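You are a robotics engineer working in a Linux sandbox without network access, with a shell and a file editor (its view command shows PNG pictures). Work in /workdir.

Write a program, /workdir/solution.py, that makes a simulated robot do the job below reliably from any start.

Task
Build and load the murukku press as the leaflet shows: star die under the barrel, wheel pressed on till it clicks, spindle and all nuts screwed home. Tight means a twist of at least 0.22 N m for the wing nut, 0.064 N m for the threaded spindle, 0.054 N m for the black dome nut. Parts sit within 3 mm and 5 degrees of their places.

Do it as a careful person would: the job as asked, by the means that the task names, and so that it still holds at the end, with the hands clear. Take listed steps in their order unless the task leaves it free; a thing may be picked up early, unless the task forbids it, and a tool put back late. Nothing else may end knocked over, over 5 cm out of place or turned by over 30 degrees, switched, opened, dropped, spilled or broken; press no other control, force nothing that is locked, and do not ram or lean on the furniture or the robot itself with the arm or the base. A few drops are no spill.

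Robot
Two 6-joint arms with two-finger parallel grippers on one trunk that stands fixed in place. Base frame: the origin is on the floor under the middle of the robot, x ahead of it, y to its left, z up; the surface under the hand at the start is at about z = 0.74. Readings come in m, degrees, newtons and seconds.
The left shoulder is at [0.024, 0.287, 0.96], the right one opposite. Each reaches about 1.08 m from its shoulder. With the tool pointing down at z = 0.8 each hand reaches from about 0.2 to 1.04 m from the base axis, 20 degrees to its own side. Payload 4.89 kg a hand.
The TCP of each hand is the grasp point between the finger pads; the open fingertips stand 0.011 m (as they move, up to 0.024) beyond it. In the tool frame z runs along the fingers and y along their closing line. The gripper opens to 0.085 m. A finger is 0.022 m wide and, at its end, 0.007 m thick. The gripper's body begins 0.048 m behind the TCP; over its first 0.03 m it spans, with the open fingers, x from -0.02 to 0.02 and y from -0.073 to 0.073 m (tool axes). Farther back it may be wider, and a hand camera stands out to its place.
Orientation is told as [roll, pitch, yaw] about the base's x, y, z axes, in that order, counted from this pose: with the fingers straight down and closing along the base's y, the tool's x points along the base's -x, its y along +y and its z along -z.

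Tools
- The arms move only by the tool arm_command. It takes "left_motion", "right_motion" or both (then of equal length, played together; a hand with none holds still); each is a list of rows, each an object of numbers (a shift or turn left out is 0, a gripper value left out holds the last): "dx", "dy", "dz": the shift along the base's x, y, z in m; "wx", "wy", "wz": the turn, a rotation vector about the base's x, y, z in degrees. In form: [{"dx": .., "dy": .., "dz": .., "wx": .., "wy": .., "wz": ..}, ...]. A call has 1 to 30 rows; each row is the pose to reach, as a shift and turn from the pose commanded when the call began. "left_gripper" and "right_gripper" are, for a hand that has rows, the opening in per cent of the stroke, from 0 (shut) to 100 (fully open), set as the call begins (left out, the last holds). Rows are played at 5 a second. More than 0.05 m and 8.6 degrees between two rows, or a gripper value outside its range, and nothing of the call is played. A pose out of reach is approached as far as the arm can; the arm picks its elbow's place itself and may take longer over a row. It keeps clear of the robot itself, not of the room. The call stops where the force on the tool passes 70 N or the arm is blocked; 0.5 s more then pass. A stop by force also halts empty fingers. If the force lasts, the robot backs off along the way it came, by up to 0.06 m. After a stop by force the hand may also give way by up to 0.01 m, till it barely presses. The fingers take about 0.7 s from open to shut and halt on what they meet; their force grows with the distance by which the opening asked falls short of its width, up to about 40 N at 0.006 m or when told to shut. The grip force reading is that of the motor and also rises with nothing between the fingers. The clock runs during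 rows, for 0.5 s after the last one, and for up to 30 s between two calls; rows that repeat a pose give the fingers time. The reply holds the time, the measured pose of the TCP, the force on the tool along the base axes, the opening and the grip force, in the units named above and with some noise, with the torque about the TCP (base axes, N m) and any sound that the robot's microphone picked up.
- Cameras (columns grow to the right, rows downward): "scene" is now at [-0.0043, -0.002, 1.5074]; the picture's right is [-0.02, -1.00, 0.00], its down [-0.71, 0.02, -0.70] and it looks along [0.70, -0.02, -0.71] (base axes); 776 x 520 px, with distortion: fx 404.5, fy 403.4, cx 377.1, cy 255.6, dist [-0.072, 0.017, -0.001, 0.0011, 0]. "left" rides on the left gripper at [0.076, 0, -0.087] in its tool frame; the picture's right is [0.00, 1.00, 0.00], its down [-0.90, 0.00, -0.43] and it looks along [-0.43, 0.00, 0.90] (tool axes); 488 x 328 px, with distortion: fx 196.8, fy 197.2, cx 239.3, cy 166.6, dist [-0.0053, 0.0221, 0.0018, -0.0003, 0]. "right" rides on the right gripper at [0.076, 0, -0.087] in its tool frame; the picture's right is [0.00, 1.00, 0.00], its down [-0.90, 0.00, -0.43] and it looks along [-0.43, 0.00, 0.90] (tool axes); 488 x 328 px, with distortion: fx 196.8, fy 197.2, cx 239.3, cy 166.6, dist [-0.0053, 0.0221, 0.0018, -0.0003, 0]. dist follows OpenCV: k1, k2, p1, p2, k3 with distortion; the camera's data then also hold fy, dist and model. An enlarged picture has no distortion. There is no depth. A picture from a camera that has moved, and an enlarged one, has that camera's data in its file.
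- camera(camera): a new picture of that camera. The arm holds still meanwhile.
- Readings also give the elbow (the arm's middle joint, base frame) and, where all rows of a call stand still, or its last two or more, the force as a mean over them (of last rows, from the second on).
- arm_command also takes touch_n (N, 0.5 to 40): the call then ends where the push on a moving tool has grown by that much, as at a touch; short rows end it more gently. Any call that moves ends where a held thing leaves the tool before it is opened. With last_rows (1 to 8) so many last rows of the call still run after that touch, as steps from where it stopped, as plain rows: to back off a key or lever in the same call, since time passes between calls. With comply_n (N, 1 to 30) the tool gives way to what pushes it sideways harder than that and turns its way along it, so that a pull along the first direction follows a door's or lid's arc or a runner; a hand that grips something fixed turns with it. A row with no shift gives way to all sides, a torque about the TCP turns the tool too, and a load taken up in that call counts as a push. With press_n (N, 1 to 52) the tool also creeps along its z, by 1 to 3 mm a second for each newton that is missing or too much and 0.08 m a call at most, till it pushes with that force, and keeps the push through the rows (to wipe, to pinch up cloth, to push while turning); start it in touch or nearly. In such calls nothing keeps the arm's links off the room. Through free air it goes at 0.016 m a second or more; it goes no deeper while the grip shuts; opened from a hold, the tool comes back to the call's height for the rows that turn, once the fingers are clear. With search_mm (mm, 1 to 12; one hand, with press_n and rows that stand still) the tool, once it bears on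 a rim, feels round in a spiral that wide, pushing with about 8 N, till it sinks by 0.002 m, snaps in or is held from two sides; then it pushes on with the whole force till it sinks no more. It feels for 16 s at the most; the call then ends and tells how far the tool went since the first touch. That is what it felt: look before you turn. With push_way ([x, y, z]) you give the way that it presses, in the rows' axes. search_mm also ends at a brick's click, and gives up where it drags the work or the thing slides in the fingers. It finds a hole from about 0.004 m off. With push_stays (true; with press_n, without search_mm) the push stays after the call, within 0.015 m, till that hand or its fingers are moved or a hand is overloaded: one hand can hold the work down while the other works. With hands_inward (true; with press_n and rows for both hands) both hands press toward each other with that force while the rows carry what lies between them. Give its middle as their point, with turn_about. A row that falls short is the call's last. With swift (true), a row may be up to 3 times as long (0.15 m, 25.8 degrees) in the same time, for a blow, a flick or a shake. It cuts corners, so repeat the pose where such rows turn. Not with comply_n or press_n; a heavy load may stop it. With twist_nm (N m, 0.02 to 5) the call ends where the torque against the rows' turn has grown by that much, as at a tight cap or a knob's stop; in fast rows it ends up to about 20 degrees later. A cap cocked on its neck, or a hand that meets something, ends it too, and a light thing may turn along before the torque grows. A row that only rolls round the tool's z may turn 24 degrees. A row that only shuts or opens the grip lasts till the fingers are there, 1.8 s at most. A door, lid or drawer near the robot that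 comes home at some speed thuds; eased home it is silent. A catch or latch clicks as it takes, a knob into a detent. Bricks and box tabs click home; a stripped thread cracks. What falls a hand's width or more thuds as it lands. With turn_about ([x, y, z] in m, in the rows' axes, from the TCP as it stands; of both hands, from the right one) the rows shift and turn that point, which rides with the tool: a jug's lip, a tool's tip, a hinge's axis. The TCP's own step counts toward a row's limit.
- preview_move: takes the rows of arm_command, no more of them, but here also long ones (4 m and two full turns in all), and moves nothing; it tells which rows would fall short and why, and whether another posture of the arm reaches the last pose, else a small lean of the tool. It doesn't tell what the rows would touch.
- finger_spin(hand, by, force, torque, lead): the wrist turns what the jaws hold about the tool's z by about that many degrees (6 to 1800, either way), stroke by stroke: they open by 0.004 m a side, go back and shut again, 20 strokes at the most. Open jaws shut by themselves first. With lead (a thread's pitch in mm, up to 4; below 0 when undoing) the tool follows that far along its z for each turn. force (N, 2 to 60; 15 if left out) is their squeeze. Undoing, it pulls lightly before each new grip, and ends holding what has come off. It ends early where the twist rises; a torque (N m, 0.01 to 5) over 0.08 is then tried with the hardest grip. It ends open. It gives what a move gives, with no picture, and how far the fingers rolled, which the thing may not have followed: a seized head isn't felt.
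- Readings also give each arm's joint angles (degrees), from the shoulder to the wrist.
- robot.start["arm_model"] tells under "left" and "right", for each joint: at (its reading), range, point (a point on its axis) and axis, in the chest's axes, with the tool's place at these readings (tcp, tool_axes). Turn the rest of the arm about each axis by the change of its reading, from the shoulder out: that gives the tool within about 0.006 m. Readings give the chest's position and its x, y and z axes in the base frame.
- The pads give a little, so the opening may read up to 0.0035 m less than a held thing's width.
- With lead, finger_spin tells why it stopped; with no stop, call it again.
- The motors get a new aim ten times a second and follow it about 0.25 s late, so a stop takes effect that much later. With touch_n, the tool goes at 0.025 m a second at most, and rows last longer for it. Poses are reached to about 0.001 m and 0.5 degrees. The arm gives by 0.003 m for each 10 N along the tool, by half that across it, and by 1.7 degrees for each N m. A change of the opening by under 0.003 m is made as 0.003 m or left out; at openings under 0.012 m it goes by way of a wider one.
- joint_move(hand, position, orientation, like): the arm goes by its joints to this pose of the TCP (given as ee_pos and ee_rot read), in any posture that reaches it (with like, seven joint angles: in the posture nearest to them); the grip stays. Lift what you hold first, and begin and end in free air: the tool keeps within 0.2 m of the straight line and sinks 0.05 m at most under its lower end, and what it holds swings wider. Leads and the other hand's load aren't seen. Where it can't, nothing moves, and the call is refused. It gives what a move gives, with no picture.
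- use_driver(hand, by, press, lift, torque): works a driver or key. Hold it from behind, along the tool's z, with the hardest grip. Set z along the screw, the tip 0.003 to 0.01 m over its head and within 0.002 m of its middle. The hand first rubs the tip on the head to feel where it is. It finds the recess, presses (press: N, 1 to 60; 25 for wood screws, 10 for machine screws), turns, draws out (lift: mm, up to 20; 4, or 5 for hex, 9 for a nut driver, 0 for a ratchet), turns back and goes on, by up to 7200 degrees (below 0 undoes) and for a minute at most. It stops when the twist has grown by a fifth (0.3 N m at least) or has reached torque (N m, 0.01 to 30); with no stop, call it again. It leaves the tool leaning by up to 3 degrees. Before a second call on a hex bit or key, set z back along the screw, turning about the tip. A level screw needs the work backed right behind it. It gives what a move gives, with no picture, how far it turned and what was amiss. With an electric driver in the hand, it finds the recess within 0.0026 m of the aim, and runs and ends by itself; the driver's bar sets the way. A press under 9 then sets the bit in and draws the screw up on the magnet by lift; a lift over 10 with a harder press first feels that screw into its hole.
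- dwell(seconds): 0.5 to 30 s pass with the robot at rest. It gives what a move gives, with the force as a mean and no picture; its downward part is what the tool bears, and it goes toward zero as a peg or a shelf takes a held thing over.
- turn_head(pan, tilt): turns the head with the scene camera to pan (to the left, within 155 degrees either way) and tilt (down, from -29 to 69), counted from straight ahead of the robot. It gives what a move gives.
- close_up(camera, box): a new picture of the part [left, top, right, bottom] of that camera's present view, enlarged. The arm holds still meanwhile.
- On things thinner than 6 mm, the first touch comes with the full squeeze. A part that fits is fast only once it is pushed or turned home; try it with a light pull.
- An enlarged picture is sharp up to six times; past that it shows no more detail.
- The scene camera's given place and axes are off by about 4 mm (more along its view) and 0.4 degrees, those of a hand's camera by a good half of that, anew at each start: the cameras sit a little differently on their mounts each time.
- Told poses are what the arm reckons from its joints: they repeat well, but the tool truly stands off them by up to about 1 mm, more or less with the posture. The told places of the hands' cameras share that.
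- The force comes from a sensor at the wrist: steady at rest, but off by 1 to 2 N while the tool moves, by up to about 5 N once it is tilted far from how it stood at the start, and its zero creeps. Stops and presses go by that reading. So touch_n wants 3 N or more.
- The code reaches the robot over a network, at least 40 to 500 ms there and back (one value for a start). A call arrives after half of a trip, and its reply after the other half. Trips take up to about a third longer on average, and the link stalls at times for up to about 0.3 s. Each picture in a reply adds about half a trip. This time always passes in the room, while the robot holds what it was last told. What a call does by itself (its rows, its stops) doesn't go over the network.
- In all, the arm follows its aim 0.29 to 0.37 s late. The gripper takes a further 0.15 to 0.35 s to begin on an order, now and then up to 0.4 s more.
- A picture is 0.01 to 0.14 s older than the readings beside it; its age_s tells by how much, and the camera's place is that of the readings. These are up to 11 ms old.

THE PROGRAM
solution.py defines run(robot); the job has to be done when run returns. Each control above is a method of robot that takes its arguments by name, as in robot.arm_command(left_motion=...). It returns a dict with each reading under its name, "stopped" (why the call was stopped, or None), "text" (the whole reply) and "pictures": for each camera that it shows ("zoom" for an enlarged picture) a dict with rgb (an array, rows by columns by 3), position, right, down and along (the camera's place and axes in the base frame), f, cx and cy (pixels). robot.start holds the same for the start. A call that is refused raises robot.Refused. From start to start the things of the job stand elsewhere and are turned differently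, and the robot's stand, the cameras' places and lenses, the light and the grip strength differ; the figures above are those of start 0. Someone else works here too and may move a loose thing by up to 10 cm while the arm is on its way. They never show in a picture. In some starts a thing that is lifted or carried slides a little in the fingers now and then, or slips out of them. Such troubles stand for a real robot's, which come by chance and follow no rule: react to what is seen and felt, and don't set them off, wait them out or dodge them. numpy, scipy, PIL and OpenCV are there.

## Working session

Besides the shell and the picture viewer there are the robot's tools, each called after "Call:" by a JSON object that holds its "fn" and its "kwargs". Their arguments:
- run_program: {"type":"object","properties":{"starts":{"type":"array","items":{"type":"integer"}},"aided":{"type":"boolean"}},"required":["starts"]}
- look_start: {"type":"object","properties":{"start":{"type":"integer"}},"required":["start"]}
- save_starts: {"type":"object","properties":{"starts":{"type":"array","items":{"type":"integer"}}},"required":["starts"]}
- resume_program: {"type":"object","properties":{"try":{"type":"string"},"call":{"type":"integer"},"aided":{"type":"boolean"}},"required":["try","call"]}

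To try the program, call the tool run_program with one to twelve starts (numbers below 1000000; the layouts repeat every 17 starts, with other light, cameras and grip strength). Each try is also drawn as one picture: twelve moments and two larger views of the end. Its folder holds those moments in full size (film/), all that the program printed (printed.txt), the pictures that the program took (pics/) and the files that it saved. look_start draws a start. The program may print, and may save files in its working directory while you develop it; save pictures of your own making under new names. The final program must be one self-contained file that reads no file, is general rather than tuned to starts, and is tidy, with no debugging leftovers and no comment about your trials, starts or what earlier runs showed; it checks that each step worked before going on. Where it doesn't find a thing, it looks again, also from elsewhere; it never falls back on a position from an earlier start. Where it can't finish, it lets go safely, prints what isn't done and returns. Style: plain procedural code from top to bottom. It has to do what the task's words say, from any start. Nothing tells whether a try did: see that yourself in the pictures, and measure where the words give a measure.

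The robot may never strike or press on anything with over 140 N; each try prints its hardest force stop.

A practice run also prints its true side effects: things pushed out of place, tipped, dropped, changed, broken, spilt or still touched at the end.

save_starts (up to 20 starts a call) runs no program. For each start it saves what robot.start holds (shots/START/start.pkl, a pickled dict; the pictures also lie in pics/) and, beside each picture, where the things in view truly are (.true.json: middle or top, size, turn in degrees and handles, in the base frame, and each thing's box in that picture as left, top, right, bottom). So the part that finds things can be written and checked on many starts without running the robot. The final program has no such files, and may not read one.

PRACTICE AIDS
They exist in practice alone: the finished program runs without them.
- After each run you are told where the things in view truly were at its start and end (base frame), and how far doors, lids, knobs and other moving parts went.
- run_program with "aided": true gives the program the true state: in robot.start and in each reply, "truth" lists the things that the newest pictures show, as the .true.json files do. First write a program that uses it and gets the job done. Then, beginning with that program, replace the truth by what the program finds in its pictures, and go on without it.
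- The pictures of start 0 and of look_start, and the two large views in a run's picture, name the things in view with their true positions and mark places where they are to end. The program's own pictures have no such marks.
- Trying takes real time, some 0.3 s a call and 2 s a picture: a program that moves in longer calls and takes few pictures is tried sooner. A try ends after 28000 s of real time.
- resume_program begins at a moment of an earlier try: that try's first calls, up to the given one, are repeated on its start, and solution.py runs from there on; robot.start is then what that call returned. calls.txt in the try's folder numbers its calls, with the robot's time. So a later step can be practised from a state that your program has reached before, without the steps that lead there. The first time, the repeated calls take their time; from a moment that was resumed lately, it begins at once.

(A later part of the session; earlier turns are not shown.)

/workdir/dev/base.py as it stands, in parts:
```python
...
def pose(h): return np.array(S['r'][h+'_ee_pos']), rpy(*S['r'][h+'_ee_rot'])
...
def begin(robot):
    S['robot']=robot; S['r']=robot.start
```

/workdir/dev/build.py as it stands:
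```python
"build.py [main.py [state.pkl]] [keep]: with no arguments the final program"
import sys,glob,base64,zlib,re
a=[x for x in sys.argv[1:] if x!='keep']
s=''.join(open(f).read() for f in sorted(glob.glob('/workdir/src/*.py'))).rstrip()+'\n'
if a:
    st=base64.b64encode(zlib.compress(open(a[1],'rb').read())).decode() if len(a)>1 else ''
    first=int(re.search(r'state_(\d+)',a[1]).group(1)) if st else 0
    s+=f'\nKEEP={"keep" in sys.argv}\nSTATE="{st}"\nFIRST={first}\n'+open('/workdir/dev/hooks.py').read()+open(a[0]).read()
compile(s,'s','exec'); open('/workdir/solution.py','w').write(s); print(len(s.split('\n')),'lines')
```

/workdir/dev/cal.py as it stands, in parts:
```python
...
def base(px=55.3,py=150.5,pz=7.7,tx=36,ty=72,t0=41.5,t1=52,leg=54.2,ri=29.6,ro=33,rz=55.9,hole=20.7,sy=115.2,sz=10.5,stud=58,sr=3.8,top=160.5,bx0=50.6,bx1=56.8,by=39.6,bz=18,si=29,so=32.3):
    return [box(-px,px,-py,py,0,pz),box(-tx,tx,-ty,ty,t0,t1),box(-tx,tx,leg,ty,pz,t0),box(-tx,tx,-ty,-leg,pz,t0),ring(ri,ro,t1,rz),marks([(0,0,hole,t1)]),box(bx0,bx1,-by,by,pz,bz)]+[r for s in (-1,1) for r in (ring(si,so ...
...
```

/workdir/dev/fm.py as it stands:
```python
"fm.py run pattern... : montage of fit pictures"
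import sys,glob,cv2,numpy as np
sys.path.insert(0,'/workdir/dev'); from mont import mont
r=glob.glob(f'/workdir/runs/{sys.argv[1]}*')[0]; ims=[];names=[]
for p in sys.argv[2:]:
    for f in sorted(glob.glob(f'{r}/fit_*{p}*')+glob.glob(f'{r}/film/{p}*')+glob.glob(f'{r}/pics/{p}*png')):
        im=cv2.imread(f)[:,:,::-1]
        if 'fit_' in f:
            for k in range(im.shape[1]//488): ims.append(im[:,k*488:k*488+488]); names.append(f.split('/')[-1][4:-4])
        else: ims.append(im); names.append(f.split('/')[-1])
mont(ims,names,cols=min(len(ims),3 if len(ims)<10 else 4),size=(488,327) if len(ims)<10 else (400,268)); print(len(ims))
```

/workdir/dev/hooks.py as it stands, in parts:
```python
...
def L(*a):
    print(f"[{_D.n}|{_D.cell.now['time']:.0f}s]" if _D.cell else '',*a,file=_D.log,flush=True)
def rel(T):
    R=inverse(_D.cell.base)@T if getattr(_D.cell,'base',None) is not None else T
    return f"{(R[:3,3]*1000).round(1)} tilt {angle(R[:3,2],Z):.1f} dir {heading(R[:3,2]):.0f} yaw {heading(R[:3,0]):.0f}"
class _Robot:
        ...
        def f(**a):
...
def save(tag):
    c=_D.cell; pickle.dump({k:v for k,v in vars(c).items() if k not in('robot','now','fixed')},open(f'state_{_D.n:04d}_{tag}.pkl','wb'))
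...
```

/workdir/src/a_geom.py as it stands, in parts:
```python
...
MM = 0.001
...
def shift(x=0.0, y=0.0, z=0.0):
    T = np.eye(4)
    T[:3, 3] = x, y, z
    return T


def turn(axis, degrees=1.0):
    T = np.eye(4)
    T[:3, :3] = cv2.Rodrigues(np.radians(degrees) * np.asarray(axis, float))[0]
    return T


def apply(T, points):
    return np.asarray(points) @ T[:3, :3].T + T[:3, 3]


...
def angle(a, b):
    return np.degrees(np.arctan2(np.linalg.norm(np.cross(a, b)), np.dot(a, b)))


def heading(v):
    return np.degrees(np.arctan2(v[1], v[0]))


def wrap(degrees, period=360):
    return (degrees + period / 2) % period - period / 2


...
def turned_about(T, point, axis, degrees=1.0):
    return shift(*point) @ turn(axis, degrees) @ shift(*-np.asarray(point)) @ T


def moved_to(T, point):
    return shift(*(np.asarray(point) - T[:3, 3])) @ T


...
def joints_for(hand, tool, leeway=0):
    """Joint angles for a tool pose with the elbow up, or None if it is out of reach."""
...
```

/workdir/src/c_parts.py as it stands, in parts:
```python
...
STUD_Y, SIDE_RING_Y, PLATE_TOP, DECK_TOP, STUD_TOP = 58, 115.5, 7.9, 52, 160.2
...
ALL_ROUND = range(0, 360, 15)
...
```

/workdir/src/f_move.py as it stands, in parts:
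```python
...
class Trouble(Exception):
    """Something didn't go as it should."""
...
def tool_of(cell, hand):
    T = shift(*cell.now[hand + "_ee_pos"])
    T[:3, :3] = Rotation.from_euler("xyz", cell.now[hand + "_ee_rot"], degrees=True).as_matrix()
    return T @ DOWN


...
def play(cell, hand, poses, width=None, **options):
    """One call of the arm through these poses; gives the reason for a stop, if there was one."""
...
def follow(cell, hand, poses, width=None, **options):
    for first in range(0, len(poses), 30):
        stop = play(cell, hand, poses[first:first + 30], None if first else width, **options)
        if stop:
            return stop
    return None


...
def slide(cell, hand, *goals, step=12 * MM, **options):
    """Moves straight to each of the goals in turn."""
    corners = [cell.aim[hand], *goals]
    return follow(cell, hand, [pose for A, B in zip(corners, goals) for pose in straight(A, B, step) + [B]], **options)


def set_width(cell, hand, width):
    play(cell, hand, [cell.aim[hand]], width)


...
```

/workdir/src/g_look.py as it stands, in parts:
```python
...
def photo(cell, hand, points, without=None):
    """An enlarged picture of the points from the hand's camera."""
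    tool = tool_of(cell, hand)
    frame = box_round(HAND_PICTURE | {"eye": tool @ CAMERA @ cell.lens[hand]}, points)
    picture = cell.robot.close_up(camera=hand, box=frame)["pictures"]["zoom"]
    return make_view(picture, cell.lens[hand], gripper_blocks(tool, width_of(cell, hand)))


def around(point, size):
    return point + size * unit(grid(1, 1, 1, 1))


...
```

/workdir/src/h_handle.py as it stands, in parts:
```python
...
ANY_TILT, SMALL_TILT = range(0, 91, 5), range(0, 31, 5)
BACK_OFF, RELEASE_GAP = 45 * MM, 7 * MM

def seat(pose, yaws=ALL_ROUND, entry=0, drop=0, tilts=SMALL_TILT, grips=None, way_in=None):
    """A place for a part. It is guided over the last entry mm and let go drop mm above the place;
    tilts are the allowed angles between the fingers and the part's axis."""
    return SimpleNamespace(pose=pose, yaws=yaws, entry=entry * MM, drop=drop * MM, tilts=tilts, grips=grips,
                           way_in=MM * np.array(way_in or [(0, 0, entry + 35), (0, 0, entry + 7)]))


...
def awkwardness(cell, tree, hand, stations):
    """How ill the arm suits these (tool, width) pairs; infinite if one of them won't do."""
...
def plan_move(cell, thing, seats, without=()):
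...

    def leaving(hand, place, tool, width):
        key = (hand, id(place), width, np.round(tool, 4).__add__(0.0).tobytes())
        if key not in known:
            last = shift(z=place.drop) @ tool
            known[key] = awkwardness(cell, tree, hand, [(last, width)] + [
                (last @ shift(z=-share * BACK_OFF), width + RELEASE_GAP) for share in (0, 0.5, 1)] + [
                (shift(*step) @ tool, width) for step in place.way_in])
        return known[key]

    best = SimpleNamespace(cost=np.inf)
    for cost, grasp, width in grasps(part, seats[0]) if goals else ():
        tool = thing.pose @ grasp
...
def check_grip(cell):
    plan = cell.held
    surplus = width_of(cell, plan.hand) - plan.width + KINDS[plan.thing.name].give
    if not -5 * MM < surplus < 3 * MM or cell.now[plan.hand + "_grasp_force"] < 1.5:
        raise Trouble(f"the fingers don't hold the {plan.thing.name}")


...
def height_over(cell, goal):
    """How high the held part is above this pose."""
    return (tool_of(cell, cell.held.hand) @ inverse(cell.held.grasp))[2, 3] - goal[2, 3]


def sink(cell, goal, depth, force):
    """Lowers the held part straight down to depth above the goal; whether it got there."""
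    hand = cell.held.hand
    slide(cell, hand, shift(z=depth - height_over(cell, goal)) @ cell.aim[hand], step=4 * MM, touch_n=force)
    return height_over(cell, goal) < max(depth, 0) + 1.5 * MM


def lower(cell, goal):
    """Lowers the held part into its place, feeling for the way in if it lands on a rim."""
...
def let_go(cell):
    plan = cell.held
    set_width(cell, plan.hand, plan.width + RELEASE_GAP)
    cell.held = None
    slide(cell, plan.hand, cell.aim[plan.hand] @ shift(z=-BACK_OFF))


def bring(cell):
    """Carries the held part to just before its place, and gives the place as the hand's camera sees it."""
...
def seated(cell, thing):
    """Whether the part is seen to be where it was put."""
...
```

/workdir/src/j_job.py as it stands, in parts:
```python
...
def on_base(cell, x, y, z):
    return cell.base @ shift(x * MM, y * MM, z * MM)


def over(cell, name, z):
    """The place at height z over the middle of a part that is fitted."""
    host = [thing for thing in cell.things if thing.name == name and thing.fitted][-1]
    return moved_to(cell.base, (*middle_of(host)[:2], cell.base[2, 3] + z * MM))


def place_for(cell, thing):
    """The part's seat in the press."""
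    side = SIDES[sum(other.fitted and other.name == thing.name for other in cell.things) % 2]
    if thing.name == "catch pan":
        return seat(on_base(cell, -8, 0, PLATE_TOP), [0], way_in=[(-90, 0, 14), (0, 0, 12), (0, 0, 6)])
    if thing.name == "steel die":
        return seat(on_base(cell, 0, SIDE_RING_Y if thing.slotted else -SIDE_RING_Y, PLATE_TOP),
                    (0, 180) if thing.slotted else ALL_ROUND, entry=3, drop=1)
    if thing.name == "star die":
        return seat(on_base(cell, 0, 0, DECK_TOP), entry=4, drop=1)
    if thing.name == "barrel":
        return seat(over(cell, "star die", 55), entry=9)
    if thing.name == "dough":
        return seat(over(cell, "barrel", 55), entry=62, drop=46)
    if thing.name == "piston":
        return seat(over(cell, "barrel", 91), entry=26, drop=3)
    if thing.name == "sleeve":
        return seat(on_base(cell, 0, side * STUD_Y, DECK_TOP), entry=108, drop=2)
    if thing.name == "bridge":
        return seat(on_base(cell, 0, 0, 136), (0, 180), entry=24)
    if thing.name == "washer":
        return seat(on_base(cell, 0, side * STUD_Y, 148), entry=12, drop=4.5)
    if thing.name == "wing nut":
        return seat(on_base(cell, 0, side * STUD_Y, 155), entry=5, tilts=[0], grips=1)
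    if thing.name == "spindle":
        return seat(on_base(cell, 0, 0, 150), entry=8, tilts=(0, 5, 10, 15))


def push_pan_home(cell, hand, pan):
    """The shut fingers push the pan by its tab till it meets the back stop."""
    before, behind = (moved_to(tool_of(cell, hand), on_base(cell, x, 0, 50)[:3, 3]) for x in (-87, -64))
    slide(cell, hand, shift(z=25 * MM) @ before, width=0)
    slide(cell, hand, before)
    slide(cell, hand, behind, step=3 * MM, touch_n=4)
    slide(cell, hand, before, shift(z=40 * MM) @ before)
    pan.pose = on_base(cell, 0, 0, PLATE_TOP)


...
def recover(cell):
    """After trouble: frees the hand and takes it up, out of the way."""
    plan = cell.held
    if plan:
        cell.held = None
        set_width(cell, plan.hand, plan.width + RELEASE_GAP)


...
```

```bash
cd /workdir && cat > dev/x1.py <<'EOF'
def twist(cell,hand,axis,deg,dz=0,step=22,width=None,**o):
    n=int(abs(deg)/step+0.999); A=cell.aim[hand]
    poses=[shift(z=dz*s)@turned_about(A,axis,Z,deg*s) for s in np.linspace(0,1,n+1)[width is None:]]
    return follow(cell,hand,poses,width,**o)
def dev_main(cell):
    plan=cell.held; hand=plan.hand; goal=plan.goal; ax=goal[:3,3]
    def st(t=''): L('ST',t,(tool_of(cell,hand)@inverse(plan.grasp))[2,3]*1000-cell.base[2,3]*1000,cell.now[hand+'_joint angles'][-1],cell.now[hand+'_force'],cell.now[hand+'_torque'][2],cell.now[hand+'_width'])
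    q=joints_for(hand,tool_of(cell,hand))
    twist(cell,hand,ax,q[5]+165); st('wound')
    sink(cell,goal,-3*MM,4); st('touch')
    twist(cell,hand,ax,-330,press_n=5,twist_nm=0.15); st()
    for k in range(10):
        twist(cell,hand,ax,180,1*MM,width=0.048)
        stop=twist(cell,hand,ax,-180,-1.625*MM,width=0); st()
    twist(cell,hand,ax,180,0.3*MM,width=0.048)
    set_width(cell,hand,0)
    for i in range(22):
        twist(cell,hand,ax,-8,step=4); cell.now=cell.robot.dwell(seconds=1); st()
        if i%2: photo(cell,hand,around(goal[:3,3],0.025))
        if cell.now[hand+'_torque'][2]>0.6: break
    let_go(cell); plan.thing.pose=moved_to(plan.thing.pose,apply(cell.base,[0,0.058,0.1504])); L(seated(cell,plan.thing))
EOF
python3 dev/build.py dev/x1.py runs/018_start3/state_0410_nutover.pkl
```

```text
1456 lines
```

Call:
{"fn": "resume_program", "kwargs": {"try": "018_start3", "call": 410}}

```text
start 3: the program ran to its end; ended at 904 s after 86 calls; force stops 0; side effects: none; picture: runs/021_start3/film.png
truly, at the start (base frame, m): catch pan middle [0.588, 0.35, 0.767], turned 178.0 degrees; brass star die middle [0.549, 0.2, 0.758], turned 57.0 degrees; spare steel die middle [0.595, 0.036, 0.758], turned -178.0 degrees; spare steel die middle [0.639, -0.097, 0.758], turned -49.0 degrees; brass barrel middle [0.805, 0.37, 0.783], turned -90.0 degrees; dough log middle [0.778, 0.473, 0.759], turned 4.0 degrees; piston middle [0.809, 0.288, 0.77], turned -165.0 degrees; green bridge bar middle [0.715, 0.295, 0.773], turned -90.0 degrees; pillar sleeve middle [0.815, -0.21, 0.794], turned -90.0 degrees; thick washer middle [0.735, -0.21, 0.763], turned -90.0 degrees; pillar sleeve middle [0.815, -0.265, 0.794], turned -90.0 degrees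; thick washer middle [0.735, -0.265, 0.763], turned -90.0 degrees; wing nut middle [0.85, -0.262, 0.76], turned 125.0 degrees; wing nut middle [0.776, -0.442, 0.749], turned -68.0 degrees; threaded spindle middle [0.715, -0.337, 0.763], turned -50.0 degrees; red hand wheel middle [0.65, -0.435, 0.76], turned 7.0 degrees
truly, at the end (base frame, m): catch pan middle [0.75, -0.002, 0.775], turned -90.0 degrees; brass star die middle [0.754, 0.0, 0.81], turned 73.0 degrees; spare steel die middle [0.754, 0.116, 0.766], turned -90.0 degrees; spare steel die middle [0.754, -0.116, 0.766], turned -50.0 degrees; brass barrel middle [0.755, 0.0, 0.838], turned -91.0 degrees; piston middle [0.755, 0.0, 0.861], turned -164.0 degrees; green bridge bar middle [0.753, 0.0, 0.899], turned -90.0 degrees; pillar sleeve middle [0.754, 0.058, 0.846], turned -88.0 degrees; thick washer middle [0.754, 0.058, 0.901], turned -92.0 degrees; pillar sleeve middle [0.753, -0.058, 0.846], turned -86.0 degrees; thick washer middle [0.754, -0.058, 0.901], turned -90.0 degrees; wing nut middle [0.754, 0.058, 0.912], turned -104.0 degrees; wing nut middle [0.775, -0.443, 0.749], turned -64.0 degrees; threaded spindle middle [0.714, -0.337, 0.763], turned -50.0 degrees; black dome nut middle [0.526, -0.31, 0.76], turned -158.0 degrees; green press frame middle [0.754, 0.0, 0.833], turned -90.0 degrees
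```

```bash
cd /workdir && grep ' ST ' runs/021_start3/log.txt | cut -c1-120 | tail -26; ls runs/021_start3/pics | head -30; grep -i 'click\|crack\|sound\|heard' runs/021_start3/log.txt | head
```

```text
[427|808s] ST  151.8849821339794 165.1 [5.9, 0.6, 1.5] 0.01 0.0159
[429|815s] ST  151.18513714105836 165.1 [6.6, 0.3, 1.0] 0.01 0.0159
[431|822s] ST  150.08528479495294 165.1 [5.1, -1.4, 0.7] 0.02 0.0159
[433|829s] ST  149.48513714105843 165.2 [6.0, -2.2, 0.3] 0.03 0.0163
[437|837s] ST  148.98458565395867 -7.3 [1.4, -0.5, 0.1] -0.03 0.0163
[439|839s] ST  148.98458565395867 0.8 [1.1, -0.3, -0.2] -0.02 0.0163
[442|842s] ST  148.98458565395867 8.8 [1.5, -1.6, 0.3] -0.02 0.0163
[444|844s] ST  148.88458565395877 16.8 [1.0, -0.4, 0.6] -0.03 0.0163
[447|847s] ST  148.88458565395877 24.7 [1.8, -0.6, 0.6] 0.0 0.0163
[449|850s] ST  148.88469008759284 32.7 [0.2, -0.6, 0.1] -0.02 0.0163
[452|852s] ST  148.78550431899907 40.5 [4.1, -0.6, 0.3] 0.01 0.0163
[454|855s] ST  148.78591874854374 48.3 [3.9, -0.5, 0.2] 0.0 0.0163
[457|858s] ST  148.78458565395874 56.5 [5.0, 0.3, 0.3] 0.01 0.0159
[459|860s] ST  148.78522691989463 64.7 [4.4, -1.0, 0.1] 0.02 0.0159
[462|863s] ST  148.78481980543165 72.7 [4.6, -0.4, 0.3] 0.0 0.0159
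[464|866s] ST  148.68528812040597 80.5 [4.3, -0.5, 0.3] 0.05 0.0159
[467|868s] ST  148.6846900875928 88.7 [4.5, -0.2, 0.0] 0.04 0.0159
[469|871s] ST  148.6849315640684 96.5 [5.3, 2.7, -0.4] 0.07 0.0163
[472|874s] ST  148.68498213397947 104.5 [5.4, 2.2, 0.7] 0.09 0.0163
[474|876s] ST  148.6846974175562 112.7 [5.3, -0.2, 0.5] 0.11 0.0166
[477|879s] ST  148.7847659469112 120.5 [5.4, -0.1, 0.5] 0.1 0.0166
[479|882s] ST  148.78469008759282 128.6 [5.2, 0.2, 0.6] 0.01 0.0166
[482|884s] ST  148.88523423426193 136.3 [4.8, -1.3, 0.3] 0.12 0.0166
[484|887s] ST  148.78523423426202 144.2 [5.4, -0.7, -0.2] 0.23 0.0166
[487|890s] ST  148.7856054147676 152.2 [4.6, 0.6, 0.5] 0.43 0.0166
[489|892s] ST  148.78562338007305 159.7 [6.0, 0.8, 0.2] 0.53 0.017
488_zoom.json
488_zoom.png
493_zoom.json
493_zoom.png
498_zoom.json
498_zoom.png
503_zoom.json
503_zoom.png
508_zoom.json
508_zoom.png
513_zoom.json
513_zoom.png
518_zoom.json
518_zoom.png
523_zoom.json
523_zoom.png
529_zoom.json
529_zoom.png
534_zoom.json
534_zoom.png
539_zoom.json
539_zoom.png
543_zoom.json
543_zoom.png
545_zoom.json
545_zoom.png
```

```bash
cd /workdir && python3 dev/fm.py 021_start3 488_ 493_ 498_ 503_ 508_ 513_ 518_ 523_ 529_ 534_ 539_ 545_
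```

```text
12
```

View /workdir/v/m.png

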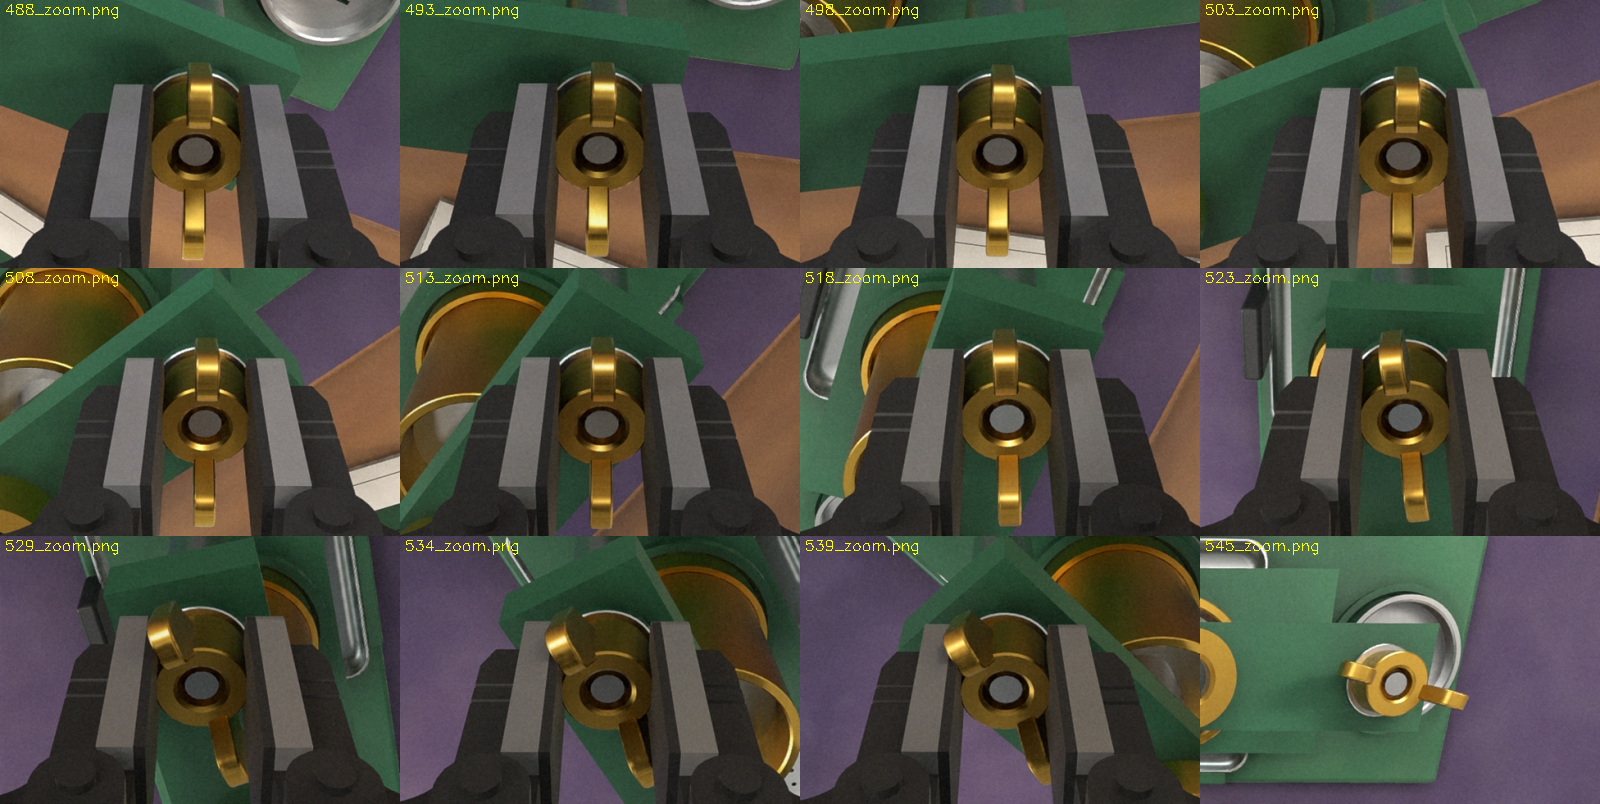

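```bash
cd /workdir
cat > src/i_screw.py <<'EOF'
# ---------------------------------------------------------------- screwing

def thread(pitch, length, torque, opening, winged=False):
    """A thread of this pitch and length (mm), to be done up till the twist has grown by torque;
    between strokes the fingers open to opening (mm)."""
    return SimpleNamespace(pitch=pitch * MM, length=length * MM, torque=torque, opening=opening * MM, winged=winged)


def free_turn(plan, way):
    """How far the arm can turn the part from its goal, anticlockwise for way 1 and clockwise for -1."""
    goal = shift(*plan.place.way_in[-1]) @ plan.goal
    blocked = (a for a in range(5, 360, 5) if joints_for(plan.hand, goal @ turn(Z, way * a) @ plan.grasp) is None)
    return max(next(blocked, 360) - 10, 0)


def stroke(cell, goal, begin, end, step, width, **options):
    """Turns the hand about the goal's axis; begin and end are (degrees clockwise, depth)."""
    plan = cell.held
    step = step if angle(plan.grasp[:3, 2], -Z) < 1 else min(step, 8)
    stations = np.linspace(begin, end, int(abs(end[0] - begin[0]) / step) + 2)
    poses = [goal @ turn(Z, -degrees) @ shift(z=-depth) @ plan.grasp for degrees, depth in stations]
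    return follow(cell, plan.hand, poses, width, **options)


def has_taken(cell):
    """A light pull tells whether the thread holds the part."""
    hand = cell.held.hand
    slack, pulls = tool_of(cell, hand), []
    for rise in (0.5, 2.5):
        play(cell, hand, [shift(z=rise * MM) @ slack] * 4)
        pulls.append(-cell.now[hand + "_force"][2])
    L('pull', pulls)
    play(cell, hand, [slack] * 2)
    return pulls[1] - pulls[0] > 2.5


def screw_in(cell):
    """Sets the held part on its thread and turns it home, stroke by stroke, till it is tight."""
    plan, hand, screw = cell.held, cell.held.hand, cell.held.place.thread
    plan.goal = plan.goal @ turn(Z, free_turn(plan, 1))
    span = 180 if screw.winged else free_turn(plan, -1)
    goal = bring(cell)
    lower(cell, goal)
    goal = moved_to(goal, (*apply(tool_of(cell, hand) @ inverse(plan.grasp), (0, 0, 0))[:2], goal[2, 3]))

    def depth(degrees):
        return min(screw.pitch * degrees / 360, screw.length)

    at = turned = 0
    taken = near = False
    while turned < (360 * (screw.length / screw.pitch + 2.5) if taken else 720):
        end = min(at + 90, span + 90 * screw.winged) if near else span
        step, options = (2, {"twist_nm": screw.torque}) if near else (22, {"twist_nm": 0.08}) if taken else (
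            8, {"twist_nm": 0.25, "press_n": 5, "push_way": [0, 0, -1]})
        stop = stroke(cell, goal, (at, depth(turned)), (end, depth(turned + end - at)), step, 0, **options)
        tool = tool_of(cell, hand)
        reached = wrap(heading((goal @ plan.grasp)[:3, 1]) - heading(tool[:3, 1]) - 170) + 170
        at, turned = reached, turned + reached - at
        L('stroke', f'{at:.0f} {turned:.0f}', rel(tool @ inverse(plan.grasp)), stop)
        check_grip(cell)
        if stop and near:
            plan.thing.pose = moved_to(cell.base, plan.goal[:3, 3]) @ shift(z=-screw.length) @ turn(
                Z, heading((tool @ inverse(plan.grasp))[:3, 0]) - heading(cell.base[:3, 0]))
            return turned
        goal = shift(*0.5 * (tool - goal @ turn(Z, -at) @ plan.grasp)[:2, 3]) @ goal
        near, taken = bool(stop) and taken, taken or has_taken(cell)
        start = at - 180 * (at > 175) if screw.winged else 0
        stroke(cell, goal, (at, depth(turned)), (start, depth(turned)), 22, screw.opening)
        at = start
    raise Trouble(f"the {plan.thing.name} doesn't get tight")
EOF
python3 - <<'EOF'
import re
p='/workdir/src/h_handle.py'; s=open(p).read()
s=s.replace('''def seat(pose, yaws=ALL_ROUND, entry=0, drop=0, tilts=SMALL_TILT, grips=None, way_in=None):''','''def seat(pose, yaws=ALL_ROUND, entry=0, drop=0, tilts=SMALL_TILT, grips=None, way_in=None, thread=None):''')
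s=s.replace('''tilts=tilts, grips=grips,
                           way_in''','''tilts=tilts, grips=grips,
                           thread=thread, way_in''')
s=s.replace('''    def leaving(hand, place, tool, width):
        key = (hand, id(place), width, np.round(tool, 4).__add__(0.0).tobytes())
        if key not in known:
            last = shift(z=place.drop) @ tool
            known[key] = awkwardness(cell, tree, hand, [(last, width)] + [
                (last @ shift(z=-share * BACK_OFF), width + RELEASE_GAP) for share in (0, 0.5, 1)] + [
                (shift(*step) @ tool, width) for step in place.way_in])
        return known[key]
''','''    def leaving(hand, place, tool, width):
        key = (hand, id(place), width, tuple(np.round(tool, 4).flat))
        if key not in known:
            last = shift(z=place.drop - (place.thread.length if place.thread else 0)) @ tool
            stations = [(last, width)] + [(shift(*step) @ tool, width) for step in place.way_in]
            stations += [(last @ shift(z=-back), width + RELEASE_GAP) for back in np.linspace(0, place.back_off, 3)]
            stations += [(turned_about(shift(*place.way_in[-1]) @ tool, place.pose[:3, 3], place.pose[:3, 2], degrees), width)
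                         for degrees in (-65, 65) if place.thread]
            known[key] = awkwardness(cell, tree, hand, stations)
        return known[key]
''')
s=s.replace('''way_in=None, thread=None):''','''way_in=None, thread=None,
         back_off=BACK_OFF):''').replace("thread=thread, way_in","thread=thread, back_off=back_off, way_in")
s=s.replace('''slide(cell, plan.hand, cell.aim[plan.hand] @ shift(z=-BACK_OFF))''','''slide(cell, plan.hand, cell.aim[plan.hand] @ shift(z=-plan.place.back_off))''')
open(p,'w').write(s)
p='/workdir/src/j_job.py'; s=open(p).read()
a=s.index('    if thing.name == "wing nut":'); b=s.index('def push_pan_home')
s=s[:a]+'''    low = [(-25, 0, 12), (0, 0, 9)]
    if thing.name == "wing nut":
        return seat(on_base(cell, 0, side * STUD_Y, 157.5), entry=3, tilts=[0], grips=1, way_in=low, back_off=20 * MM,
                    thread=thread(1.25, 7.1, 0.3, 48, winged=True))
    if thing.name == "spindle":
        return seat(on_base(cell, 0, 0, 155), entry=3, way_in=low, thread=thread(5, 28, 0.1, 36))
    if thing.name == "wheel":
        return seat(over(cell, "spindle", 200), entry=24, way_in=[(-25, 0, 34), (0, 0, 30)])
    return seat(over(cell, "spindle", 222), entry=3, way_in=low, thread=thread(2, 5.5, 0.09, 32))


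'''+s[b:]
open(p,'w').write(s)
EOF
cat > dev/x1.py <<'EOF'
def dev_main(cell):
    plan=cell.held; hand=plan.hand
    plan.place=place_for(cell,plan.thing); plan.goal=moved_to(plan.goal,plan.place.pose[:3,3])
    L('turned',screw_in(cell)); let_go(cell); L(seated(cell,plan.thing)); plan.thing.fitted=True; save('nut')
    plan=retry(take_up,cell,'spindle'); save('spindle')
    plan.goal = plan.goal @ turn(Z, free_turn(plan, 1)); goal=bring(cell); save('spover')
    photo(cell,plan.hand,around(goal[:3,3],0.05))
    L(sink(cell,goal,-8*MM,5),height_over(cell,goal)); photo(cell,plan.hand,around(goal[:3,3],0.05))
    slide(cell,plan.hand,shift(z=0.01)@goal@plan.grasp)
    L('turned',screw_in(cell)); let_go(cell); L(seated(cell,plan.thing)); plan.thing.fitted=True; save('spindle')
def retry(f,*a):
    for i in range(3):
        try: return f(*a)
        except Trouble as e: L('TROUBLE',e); recover(a[0])
EOF
python3 dev/build.py dev/x1.py runs/018_start3/state_0410_nutover.pkl
```

```text
1527 lines
```

Call:
{"fn": "resume_program", "kwargs": {"try": "018_start3", "call": 410}}

```text
start 3: the program ran to its end; ended at 959 s after 68 calls; force stops 0; side effects: murukku spindle is still touched; picture: runs/022_start3/film.png
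truly, at the start (base frame, m): catch pan middle [0.588, 0.35, 0.767], turned 178.0 degrees; brass star die middle [0.549, 0.2, 0.758], turned 57.0 degrees; spare steel die middle [0.595, 0.036, 0.758], turned -178.0 degrees; spare steel die middle [0.639, -0.097, 0.758], turned -49.0 degrees; brass barrel middle [0.805, 0.37, 0.783], turned -90.0 degrees; dough log middle [0.778, 0.473, 0.759], turned 4.0 degrees; piston middle [0.809, 0.288, 0.77], turned -165.0 degrees; green bridge bar middle [0.715, 0.295, 0.773], turned -90.0 degrees; pillar sleeve middle [0.815, -0.21, 0.794], turned -90.0 degrees; thick washer middle [0.735, -0.21, 0.763], turned -90.0 degrees; pillar sleeve middle [0.815, -0.265, 0.794], turned -90.0 degrees; thick washer middle [0.735, -0.265, 0.763], turned -90.0 degrees; wing nut middle [0.85, -0.262, 0.76], turned 125.0 degrees; wing nut middle [0.776, -0.442, 0.749], turned -68.0 degrees; threaded spindle middle [0.715, -0.337, 0.763], turned -50.0 degrees; red hand wheel middle [0.65, -0.435, 0.76], turned 7.0 degrees
truly, at the end (base frame, m): catch pan middle [0.751, -0.002, 0.775], turned -90.0 degrees; brass star die middle [0.754, 0.0, 0.81], turned 73.0 degrees; spare steel die middle [0.754, 0.116, 0.766], turned -90.0 degrees; spare steel die middle [0.754, -0.116, 0.766], turned -50.0 degrees; brass barrel middle [0.755, 0.0, 0.838], turned -91.0 degrees; piston middle [0.756, 0.0, 0.861], turned -164.0 degrees; green bridge bar middle [0.754, 0.0, 0.899], turned -90.0 degrees; pillar sleeve middle [0.755, 0.058, 0.846], turned -88.0 degrees; thick washer middle [0.754, 0.058, 0.901], turned -91.0 degrees; pillar sleeve middle [0.754, -0.058, 0.846], turned -86.0 degrees; thick washer middle [0.754, -0.058, 0.901], turned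 -90.0 degrees; wing nut middle [0.755, 0.058, 0.912], turned -9.0 degrees; wing nut middle [0.775, -0.443, 0.749], turned -64.0 degrees; threaded spindle middle [0.754, 0.0, 0.937], turned -97.0 degrees; red hand wheel middle [0.65, -0.436, 0.76], turned 7.0 degrees; green press frame middle [0.755, 0.0, 0.833], turned -90.0 degrees
", line 1157, in check_grip
    raise Trouble(f"the fingers don't hold the {plan.thing.name}")
<run_path>.Trouble: the fingers don't hold the spindle
```

```bash
cd /workdir && W=250 dev/lg 022_start3 | grep -v '^ *File\|Traceback' | cut -c1-250
```

```text
[412|758s] locate in_fingers wing nut [-28.3 57.6 167.7] tilt 1.1 dir 1 yaw -170 share 0.73 moved 3.2mm 0.8deg 0.0s
[412|758s] slid 0.73 [-1.89 -0.35 -0.32] [-0.22 -0.45 0.08]
[412|758s] base off [-0.9 -0.76 0.07] [0.66 0. 0. 0.32 0.39 0. 0. 0. 0. 0. 0. 0. 0. ]
[414|761s] > arm r 5 {'touch_n': 4} [ 0.9 57.6 186.6] [ -0.1 0.4 -169.7] F [ 0.8 -0.5 0.8] T [0.11 0.15 0. ] w 15.9 32.9 stopped in row 5 (right hand): TOUCH
[415|762s] > arm r 24 {'twist_nm': 0.25, 'press_n': 5, 'push_way': [0, 0, -1], 'gripper': 0.0} [ -0.9 57.6 185.8] [-0.3 0.2 10.1] F [ 5.2 -0.1 4.8] T [ 0.08 -0.07 0.02] w 15.9 32.6 
[415|768s] stroke 180 180 [ 1. 57.5 157.7] tilt 0.6 dir 180 yaw 10 None
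[417|771s] pull [-2.4, 3.2]
[420|774s] > arm r 10 {'twist_nm': 0.08, 'gripper': 0.0} [ -2.1 57.3 183.8] [-0.3 0.8 9.9] F [ 0.9 -3.4 0. ] T [0.12 0.16 0. ] w 15.9 32.8 
[420|779s] stroke 180 360 [ -0.4 57.1 155.7] tilt 0.1 dir 69 yaw 10 None
[422|781s] > arm r 10 {'twist_nm': 0.08, 'gripper': 0.0} [ -1.5 57.4 182.7] [-0.4 0.6 10.2] F [ 0.7 -2. 0.9] T [ 0.02 0.13 -0.02] w 15.9 33.1 
[422|785s] stroke 180 540 [ 0.3 57.2 154.6] tilt 0.2 dir 136 yaw 10 None
[424|788s] > arm r 10 {'twist_nm': 0.08, 'gripper': 0.0} [ -2.2 57.4 182.4] [-0.4 0.8 9.9] F [-2.3 -4. 0.3] T [0.15 0.12 0. ] w 15.9 33.3 
[424|792s] stroke 180 720 [ -0.5 57.1 154.3] tilt 0.2 dir 83 yaw 10 None
[426|795s] > arm r 10 {'twist_nm': 0.08, 'gripper': 0.0} [ -2.2 57.4 182. ] [-0.3 0.8 10.1] F [ 1.4 -3.8 0.6] T [ 0.14 0.21 -0.01] w 15.9 32.7 
[426|800s] stroke 180 900 [ -0.5 57.2 153.9] tilt 0.1 dir 69 yaw 10 None
[428|803s] > arm r 10 {'twist_nm': 0.08, 'gripper': 0.0} [ -1.7 57.3 180.9] [-0.2 0.5 10.1] F [ 1.4 -0.8 1. ] T [-0.02 0.12 0.01] w 15.9 33.2 
[428|806s] stroke 180 1080 [ 0.1 57.2 152.8] tilt 0.2 dir -169 yaw 10 None
[430|810s] > arm r 10 {'twist_nm': 0.08, 'gripper': 0.0} [ -1.9 57.4 180.1] [-0.4 0.6 9.8] F [ 0.2 -3.8 0.7] T [0.22 0.15 0.01] w 15.9 33.2 
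[430|814s] stroke 180 1260 [ -0.1 57.2 152. ] tilt 0.2 dir 135 yaw 10 None
[432|817s] > arm r 10 {'twist_nm': 0.08, 'gripper': 0.0} [ -2.2 57.4 180.3] [-0.3 0.7 10. ] F [ 0.6 -1.9 0. ] T [0.06 0.13 0.01] w 15.9 33.2 
[432|821s] stroke 180 1440 [ -0.5 57.2 152.2] tilt 0.1 dir 123 yaw 10 None
[434|823s] > arm r 10 {'twist_nm': 0.08, 'gripper': 0.0} [ -2. 57.5 179.5] [-0.4 0.6 10.2] F [-0.4 -2. 0. ] T [-0.02 0.13 0.01] w 15.9 33.0 
[434|826s] stroke 180 1620 [ -0.2 57.3 151.4] tilt 0.2 dir 136 yaw 10 None
[436|829s] > arm r 10 {'twist_nm': 0.08, 'gripper': 0.0} [ -1.9 57.5 178.8] [-0.2 0.7 10.1] F [ 0.5 -3.8 0.5] T [0.09 0.19 0.01] w 15.9 32.4 
[436|834s] stroke 180 1800 [ -0.2 57.4 150.7] tilt 0.0 dir -167 yaw 10 None
[438|837s] > arm r 10 {'twist_nm': 0.08, 'gripper': 0.0} [ -1.6 57.6 178. ] [-0.4 0.7 10. ] F [-0.6 -3. -0.2] T [0.11 0.12 0.01] w 15.9 32.5 
[438|841s] stroke 180 1980 [ 0.1 57.4 149.9] tilt 0.2 dir 112 yaw 10 None
[440|844s] > arm r 10 {'twist_nm': 0.08, 'gripper': 0.0} [ -2.4 57.2 177.4] [-0.3 1. 12.2] F [ 1.4 -1.5 1. ] T [ 0.08 0.22 -0.12] w 15.9 33.4 stopped in row 10 (right hand): the torque grew by the amount asked
[440|848s] stroke 178 2158 [ -0.8 57. 149.3] tilt 0.3 dir 33 yaw 12 stopped in row 10 (right hand): the torque grew by the amount asked; the commanded pose is now the measured one
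[442|850s] > arm r 30 {'twist_nm': 0.3, 'gripper': 0.0} [ 0.6 57. 178.3] [ -0.4 0.7 143.1] F [1.2 0.6 0.3] T [ 0.14 0.19 -0.01] w 16.6 33.0 stopped in row 28 (right hand): the torque grew by the amount asked
[442|859s] stroke 47 2207 [ -0.6 58.5 150.2] tilt 0.2 dir -140 yaw 143 stopped in row 28 (right hand): the torque grew by the amount asked; the commanded pose is now the measured one
[442|859s] turned 2206.9890708439298
[443|859s] > arm r 1 {'gripper': 28.013} [ 0.6 57. 178.3] [ -0.4 0.7 143.1] F [ 1.2 -0.7 0.1] T [ 0.11 0.19 -0.01] w 23.7 0.1 
[448|870s] locate seated wing nut [ -0. 57.8 148.7] tilt 0.9 dir 79 yaw 144 share 0.42 moved 1.7mm 0.9deg 0.1s
[448|870s] True
[452|875s] locate inspect spindle [ 6. -330.5 7. ] tilt 83.2 dir -172 yaw -82 share 0.50 moved 60.5mm 80.3deg 3.1s
[452|875s] plan right 2.56 [ -72.7 -341.9 28.5] tilt 121.8 dir 8 yaw 8 -> [ -6. -10.4 236.5] tilt 155.0 dir 60 yaw -120
[454|886s] > arm r 1 {} [-110.4 -347.8 51.8] [ -0.1 58.1 -171.5] F [-1.2 -0.6 1.2] T [0.06 0. 0.08] w 38.9 0.1 
[455|887s] locate pick spindle [ 4.6 -331.4 7. ] tilt 83.2 dir -172 yaw -82 share 0.53 moved 1.7mm 0.1deg 0.0s
[456|887s] > arm r 12 {'touch_n': 5} [ -73.2 -342.9 28.4] [ -0.1 58.1 -172. ] F [-2.3 0. 1.7] T [-0.01 0. -0.01] w 38.9 0.1 
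[457|890s] > arm r 1 {'gripper': 0.0} [ -73.3 -342.9 28.6] [ -0.1 58.1 -172. ] F [-2.1 -0.2 1.7] T [ 0. -0.07 0.01] w 25.5 32.3 
[458|891s] locate in_fingers spindle [ 5.7 -331.3 5.2] tilt 83.1 dir -171 yaw -81 share 0.39 moved 2.3mm 0.5deg 0.0s
[462|906s] locate in_fingers spindle [-26.8 0.5 165.8] tilt 0.3 dir 67 yaw -130 share 0.37 moved 2.6mm 0.2deg 0.0s
[462|906s] slid 0.36 [-0.33 1.02 0.04] [-0.66 0. 0.24]
[462|906s] base off [-0.41 -0.37 -0.02] [0.54 0.46 0. 0.36 0.81 0. 0. 0. 0. 0.75 0. 0. 0.53 0. ]
[465|909s] > arm r 6 {'touch_n': 5} [ 9. -8. 238.6] [ 0.3 -24.8 140. ] F [ 2.1 -2.6 0.6] T [ 0.11 0.44 -0.01] w 25.5 32.6 stopped in row 4 (right hand): TOUCH
[465|910s] False 0.0028287918112760435
[469|913s] locate in_fingers spindle [-27.2 1.2 164.8] tilt 0.3 dir 64 yaw -130 share 0.37 moved 2.5mm 0.5deg 0.0s
[469|913s] slid 0.59 [-0.42 1.14 -0.12] [-0.77 0.38 0.3 ]
[469|913s] base off [-0.45 -0.28 -0.02] [0.52 0.45 0. 0.36 0.74 0. 0. 0. 0. 0.76 0. 0. 0.5 0. ]
[471|916s] > arm r 5 {'touch_n': 4} [ 9. -8.5 239.2] [ -0.2 -25.3 139.8] F [ 1.9 -1.2 -0.6] T [ 0.15 0.27 -0.02] w 25.5 32.6 stopped in row 5 (right hand): TOUCH
[472|917s] > arm r 3 {'press_n': 8, 'search_mm': 5, 'push_way': [0, 0, -1]} [ 9.6 -10.3 219.3] [ 0. -26.5 137. ] F [4.7 1.7 1.5] T [ 0.07 0.18 -0.12] w 25.5 32.5 the right tool went since the first touch: [-0.0004, -0.0008, -0.0012]
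[473|936s] > arm r 29 {'twist_nm': 0.25, 'press_n': 5, 'push_way': [0, 0, -1], 'gripper': 0.0} [ -3.4 12.6 219. ] [ 0.3 -24.8 -79.9] F [5.9 5. 4.1] T [0.12 0.19 0.06] w 25.5 32.3 
[473|942s] stroke 220 220 [ -1.1 1.2 138.2] tilt 0.4 dir -136 yaw 10 None
[475|945s] pull [-0.3, 3.5]
[478|953s] > arm r 29 {'twist_nm': 0.08, 'gripper': 0.0} [-10.8 6.5 233.5] [ 0.2 -25.2 -36.2] F [-1.7 -2.9 3.9] T [ 0.14 0.08 -0.02] w 10.0 32.7 stopped in row 26 (right hand): the torque grew by the amount asked
[478|959s] stroke 176 396 [ -1. -0.5 152.8] tilt 0.3 dir -173 yaw 54 stopped in row 26 (right hand): the torque grew by the amount asked; the commanded pose is now the measured one
 L('turned',screw_in(cell)); let_go(cell); L(seated(cell,plan.thing)); plan.thing.fitted=True; save('spindle')
<run_path>.Trouble: the fingers don't hold the spindle
```

```bash
cd /workdir && ls runs/022_start3/pics | grep png | tr '\n' ' '; python3 dev/fm.py 022_start3 0448 0452 0462 $(ls runs/022_start3/pics | grep png | tail -3 | cut -c1-4) 11_
```

```text
458_zoom.png 494_zoom.png 496_zoom.png 498_zoom.png 500_zoom.png 504_zoom.png 507_zoom.png 511_zoom.png 513_zoom.png 515_zoom.png 518_zoom.png 9
```

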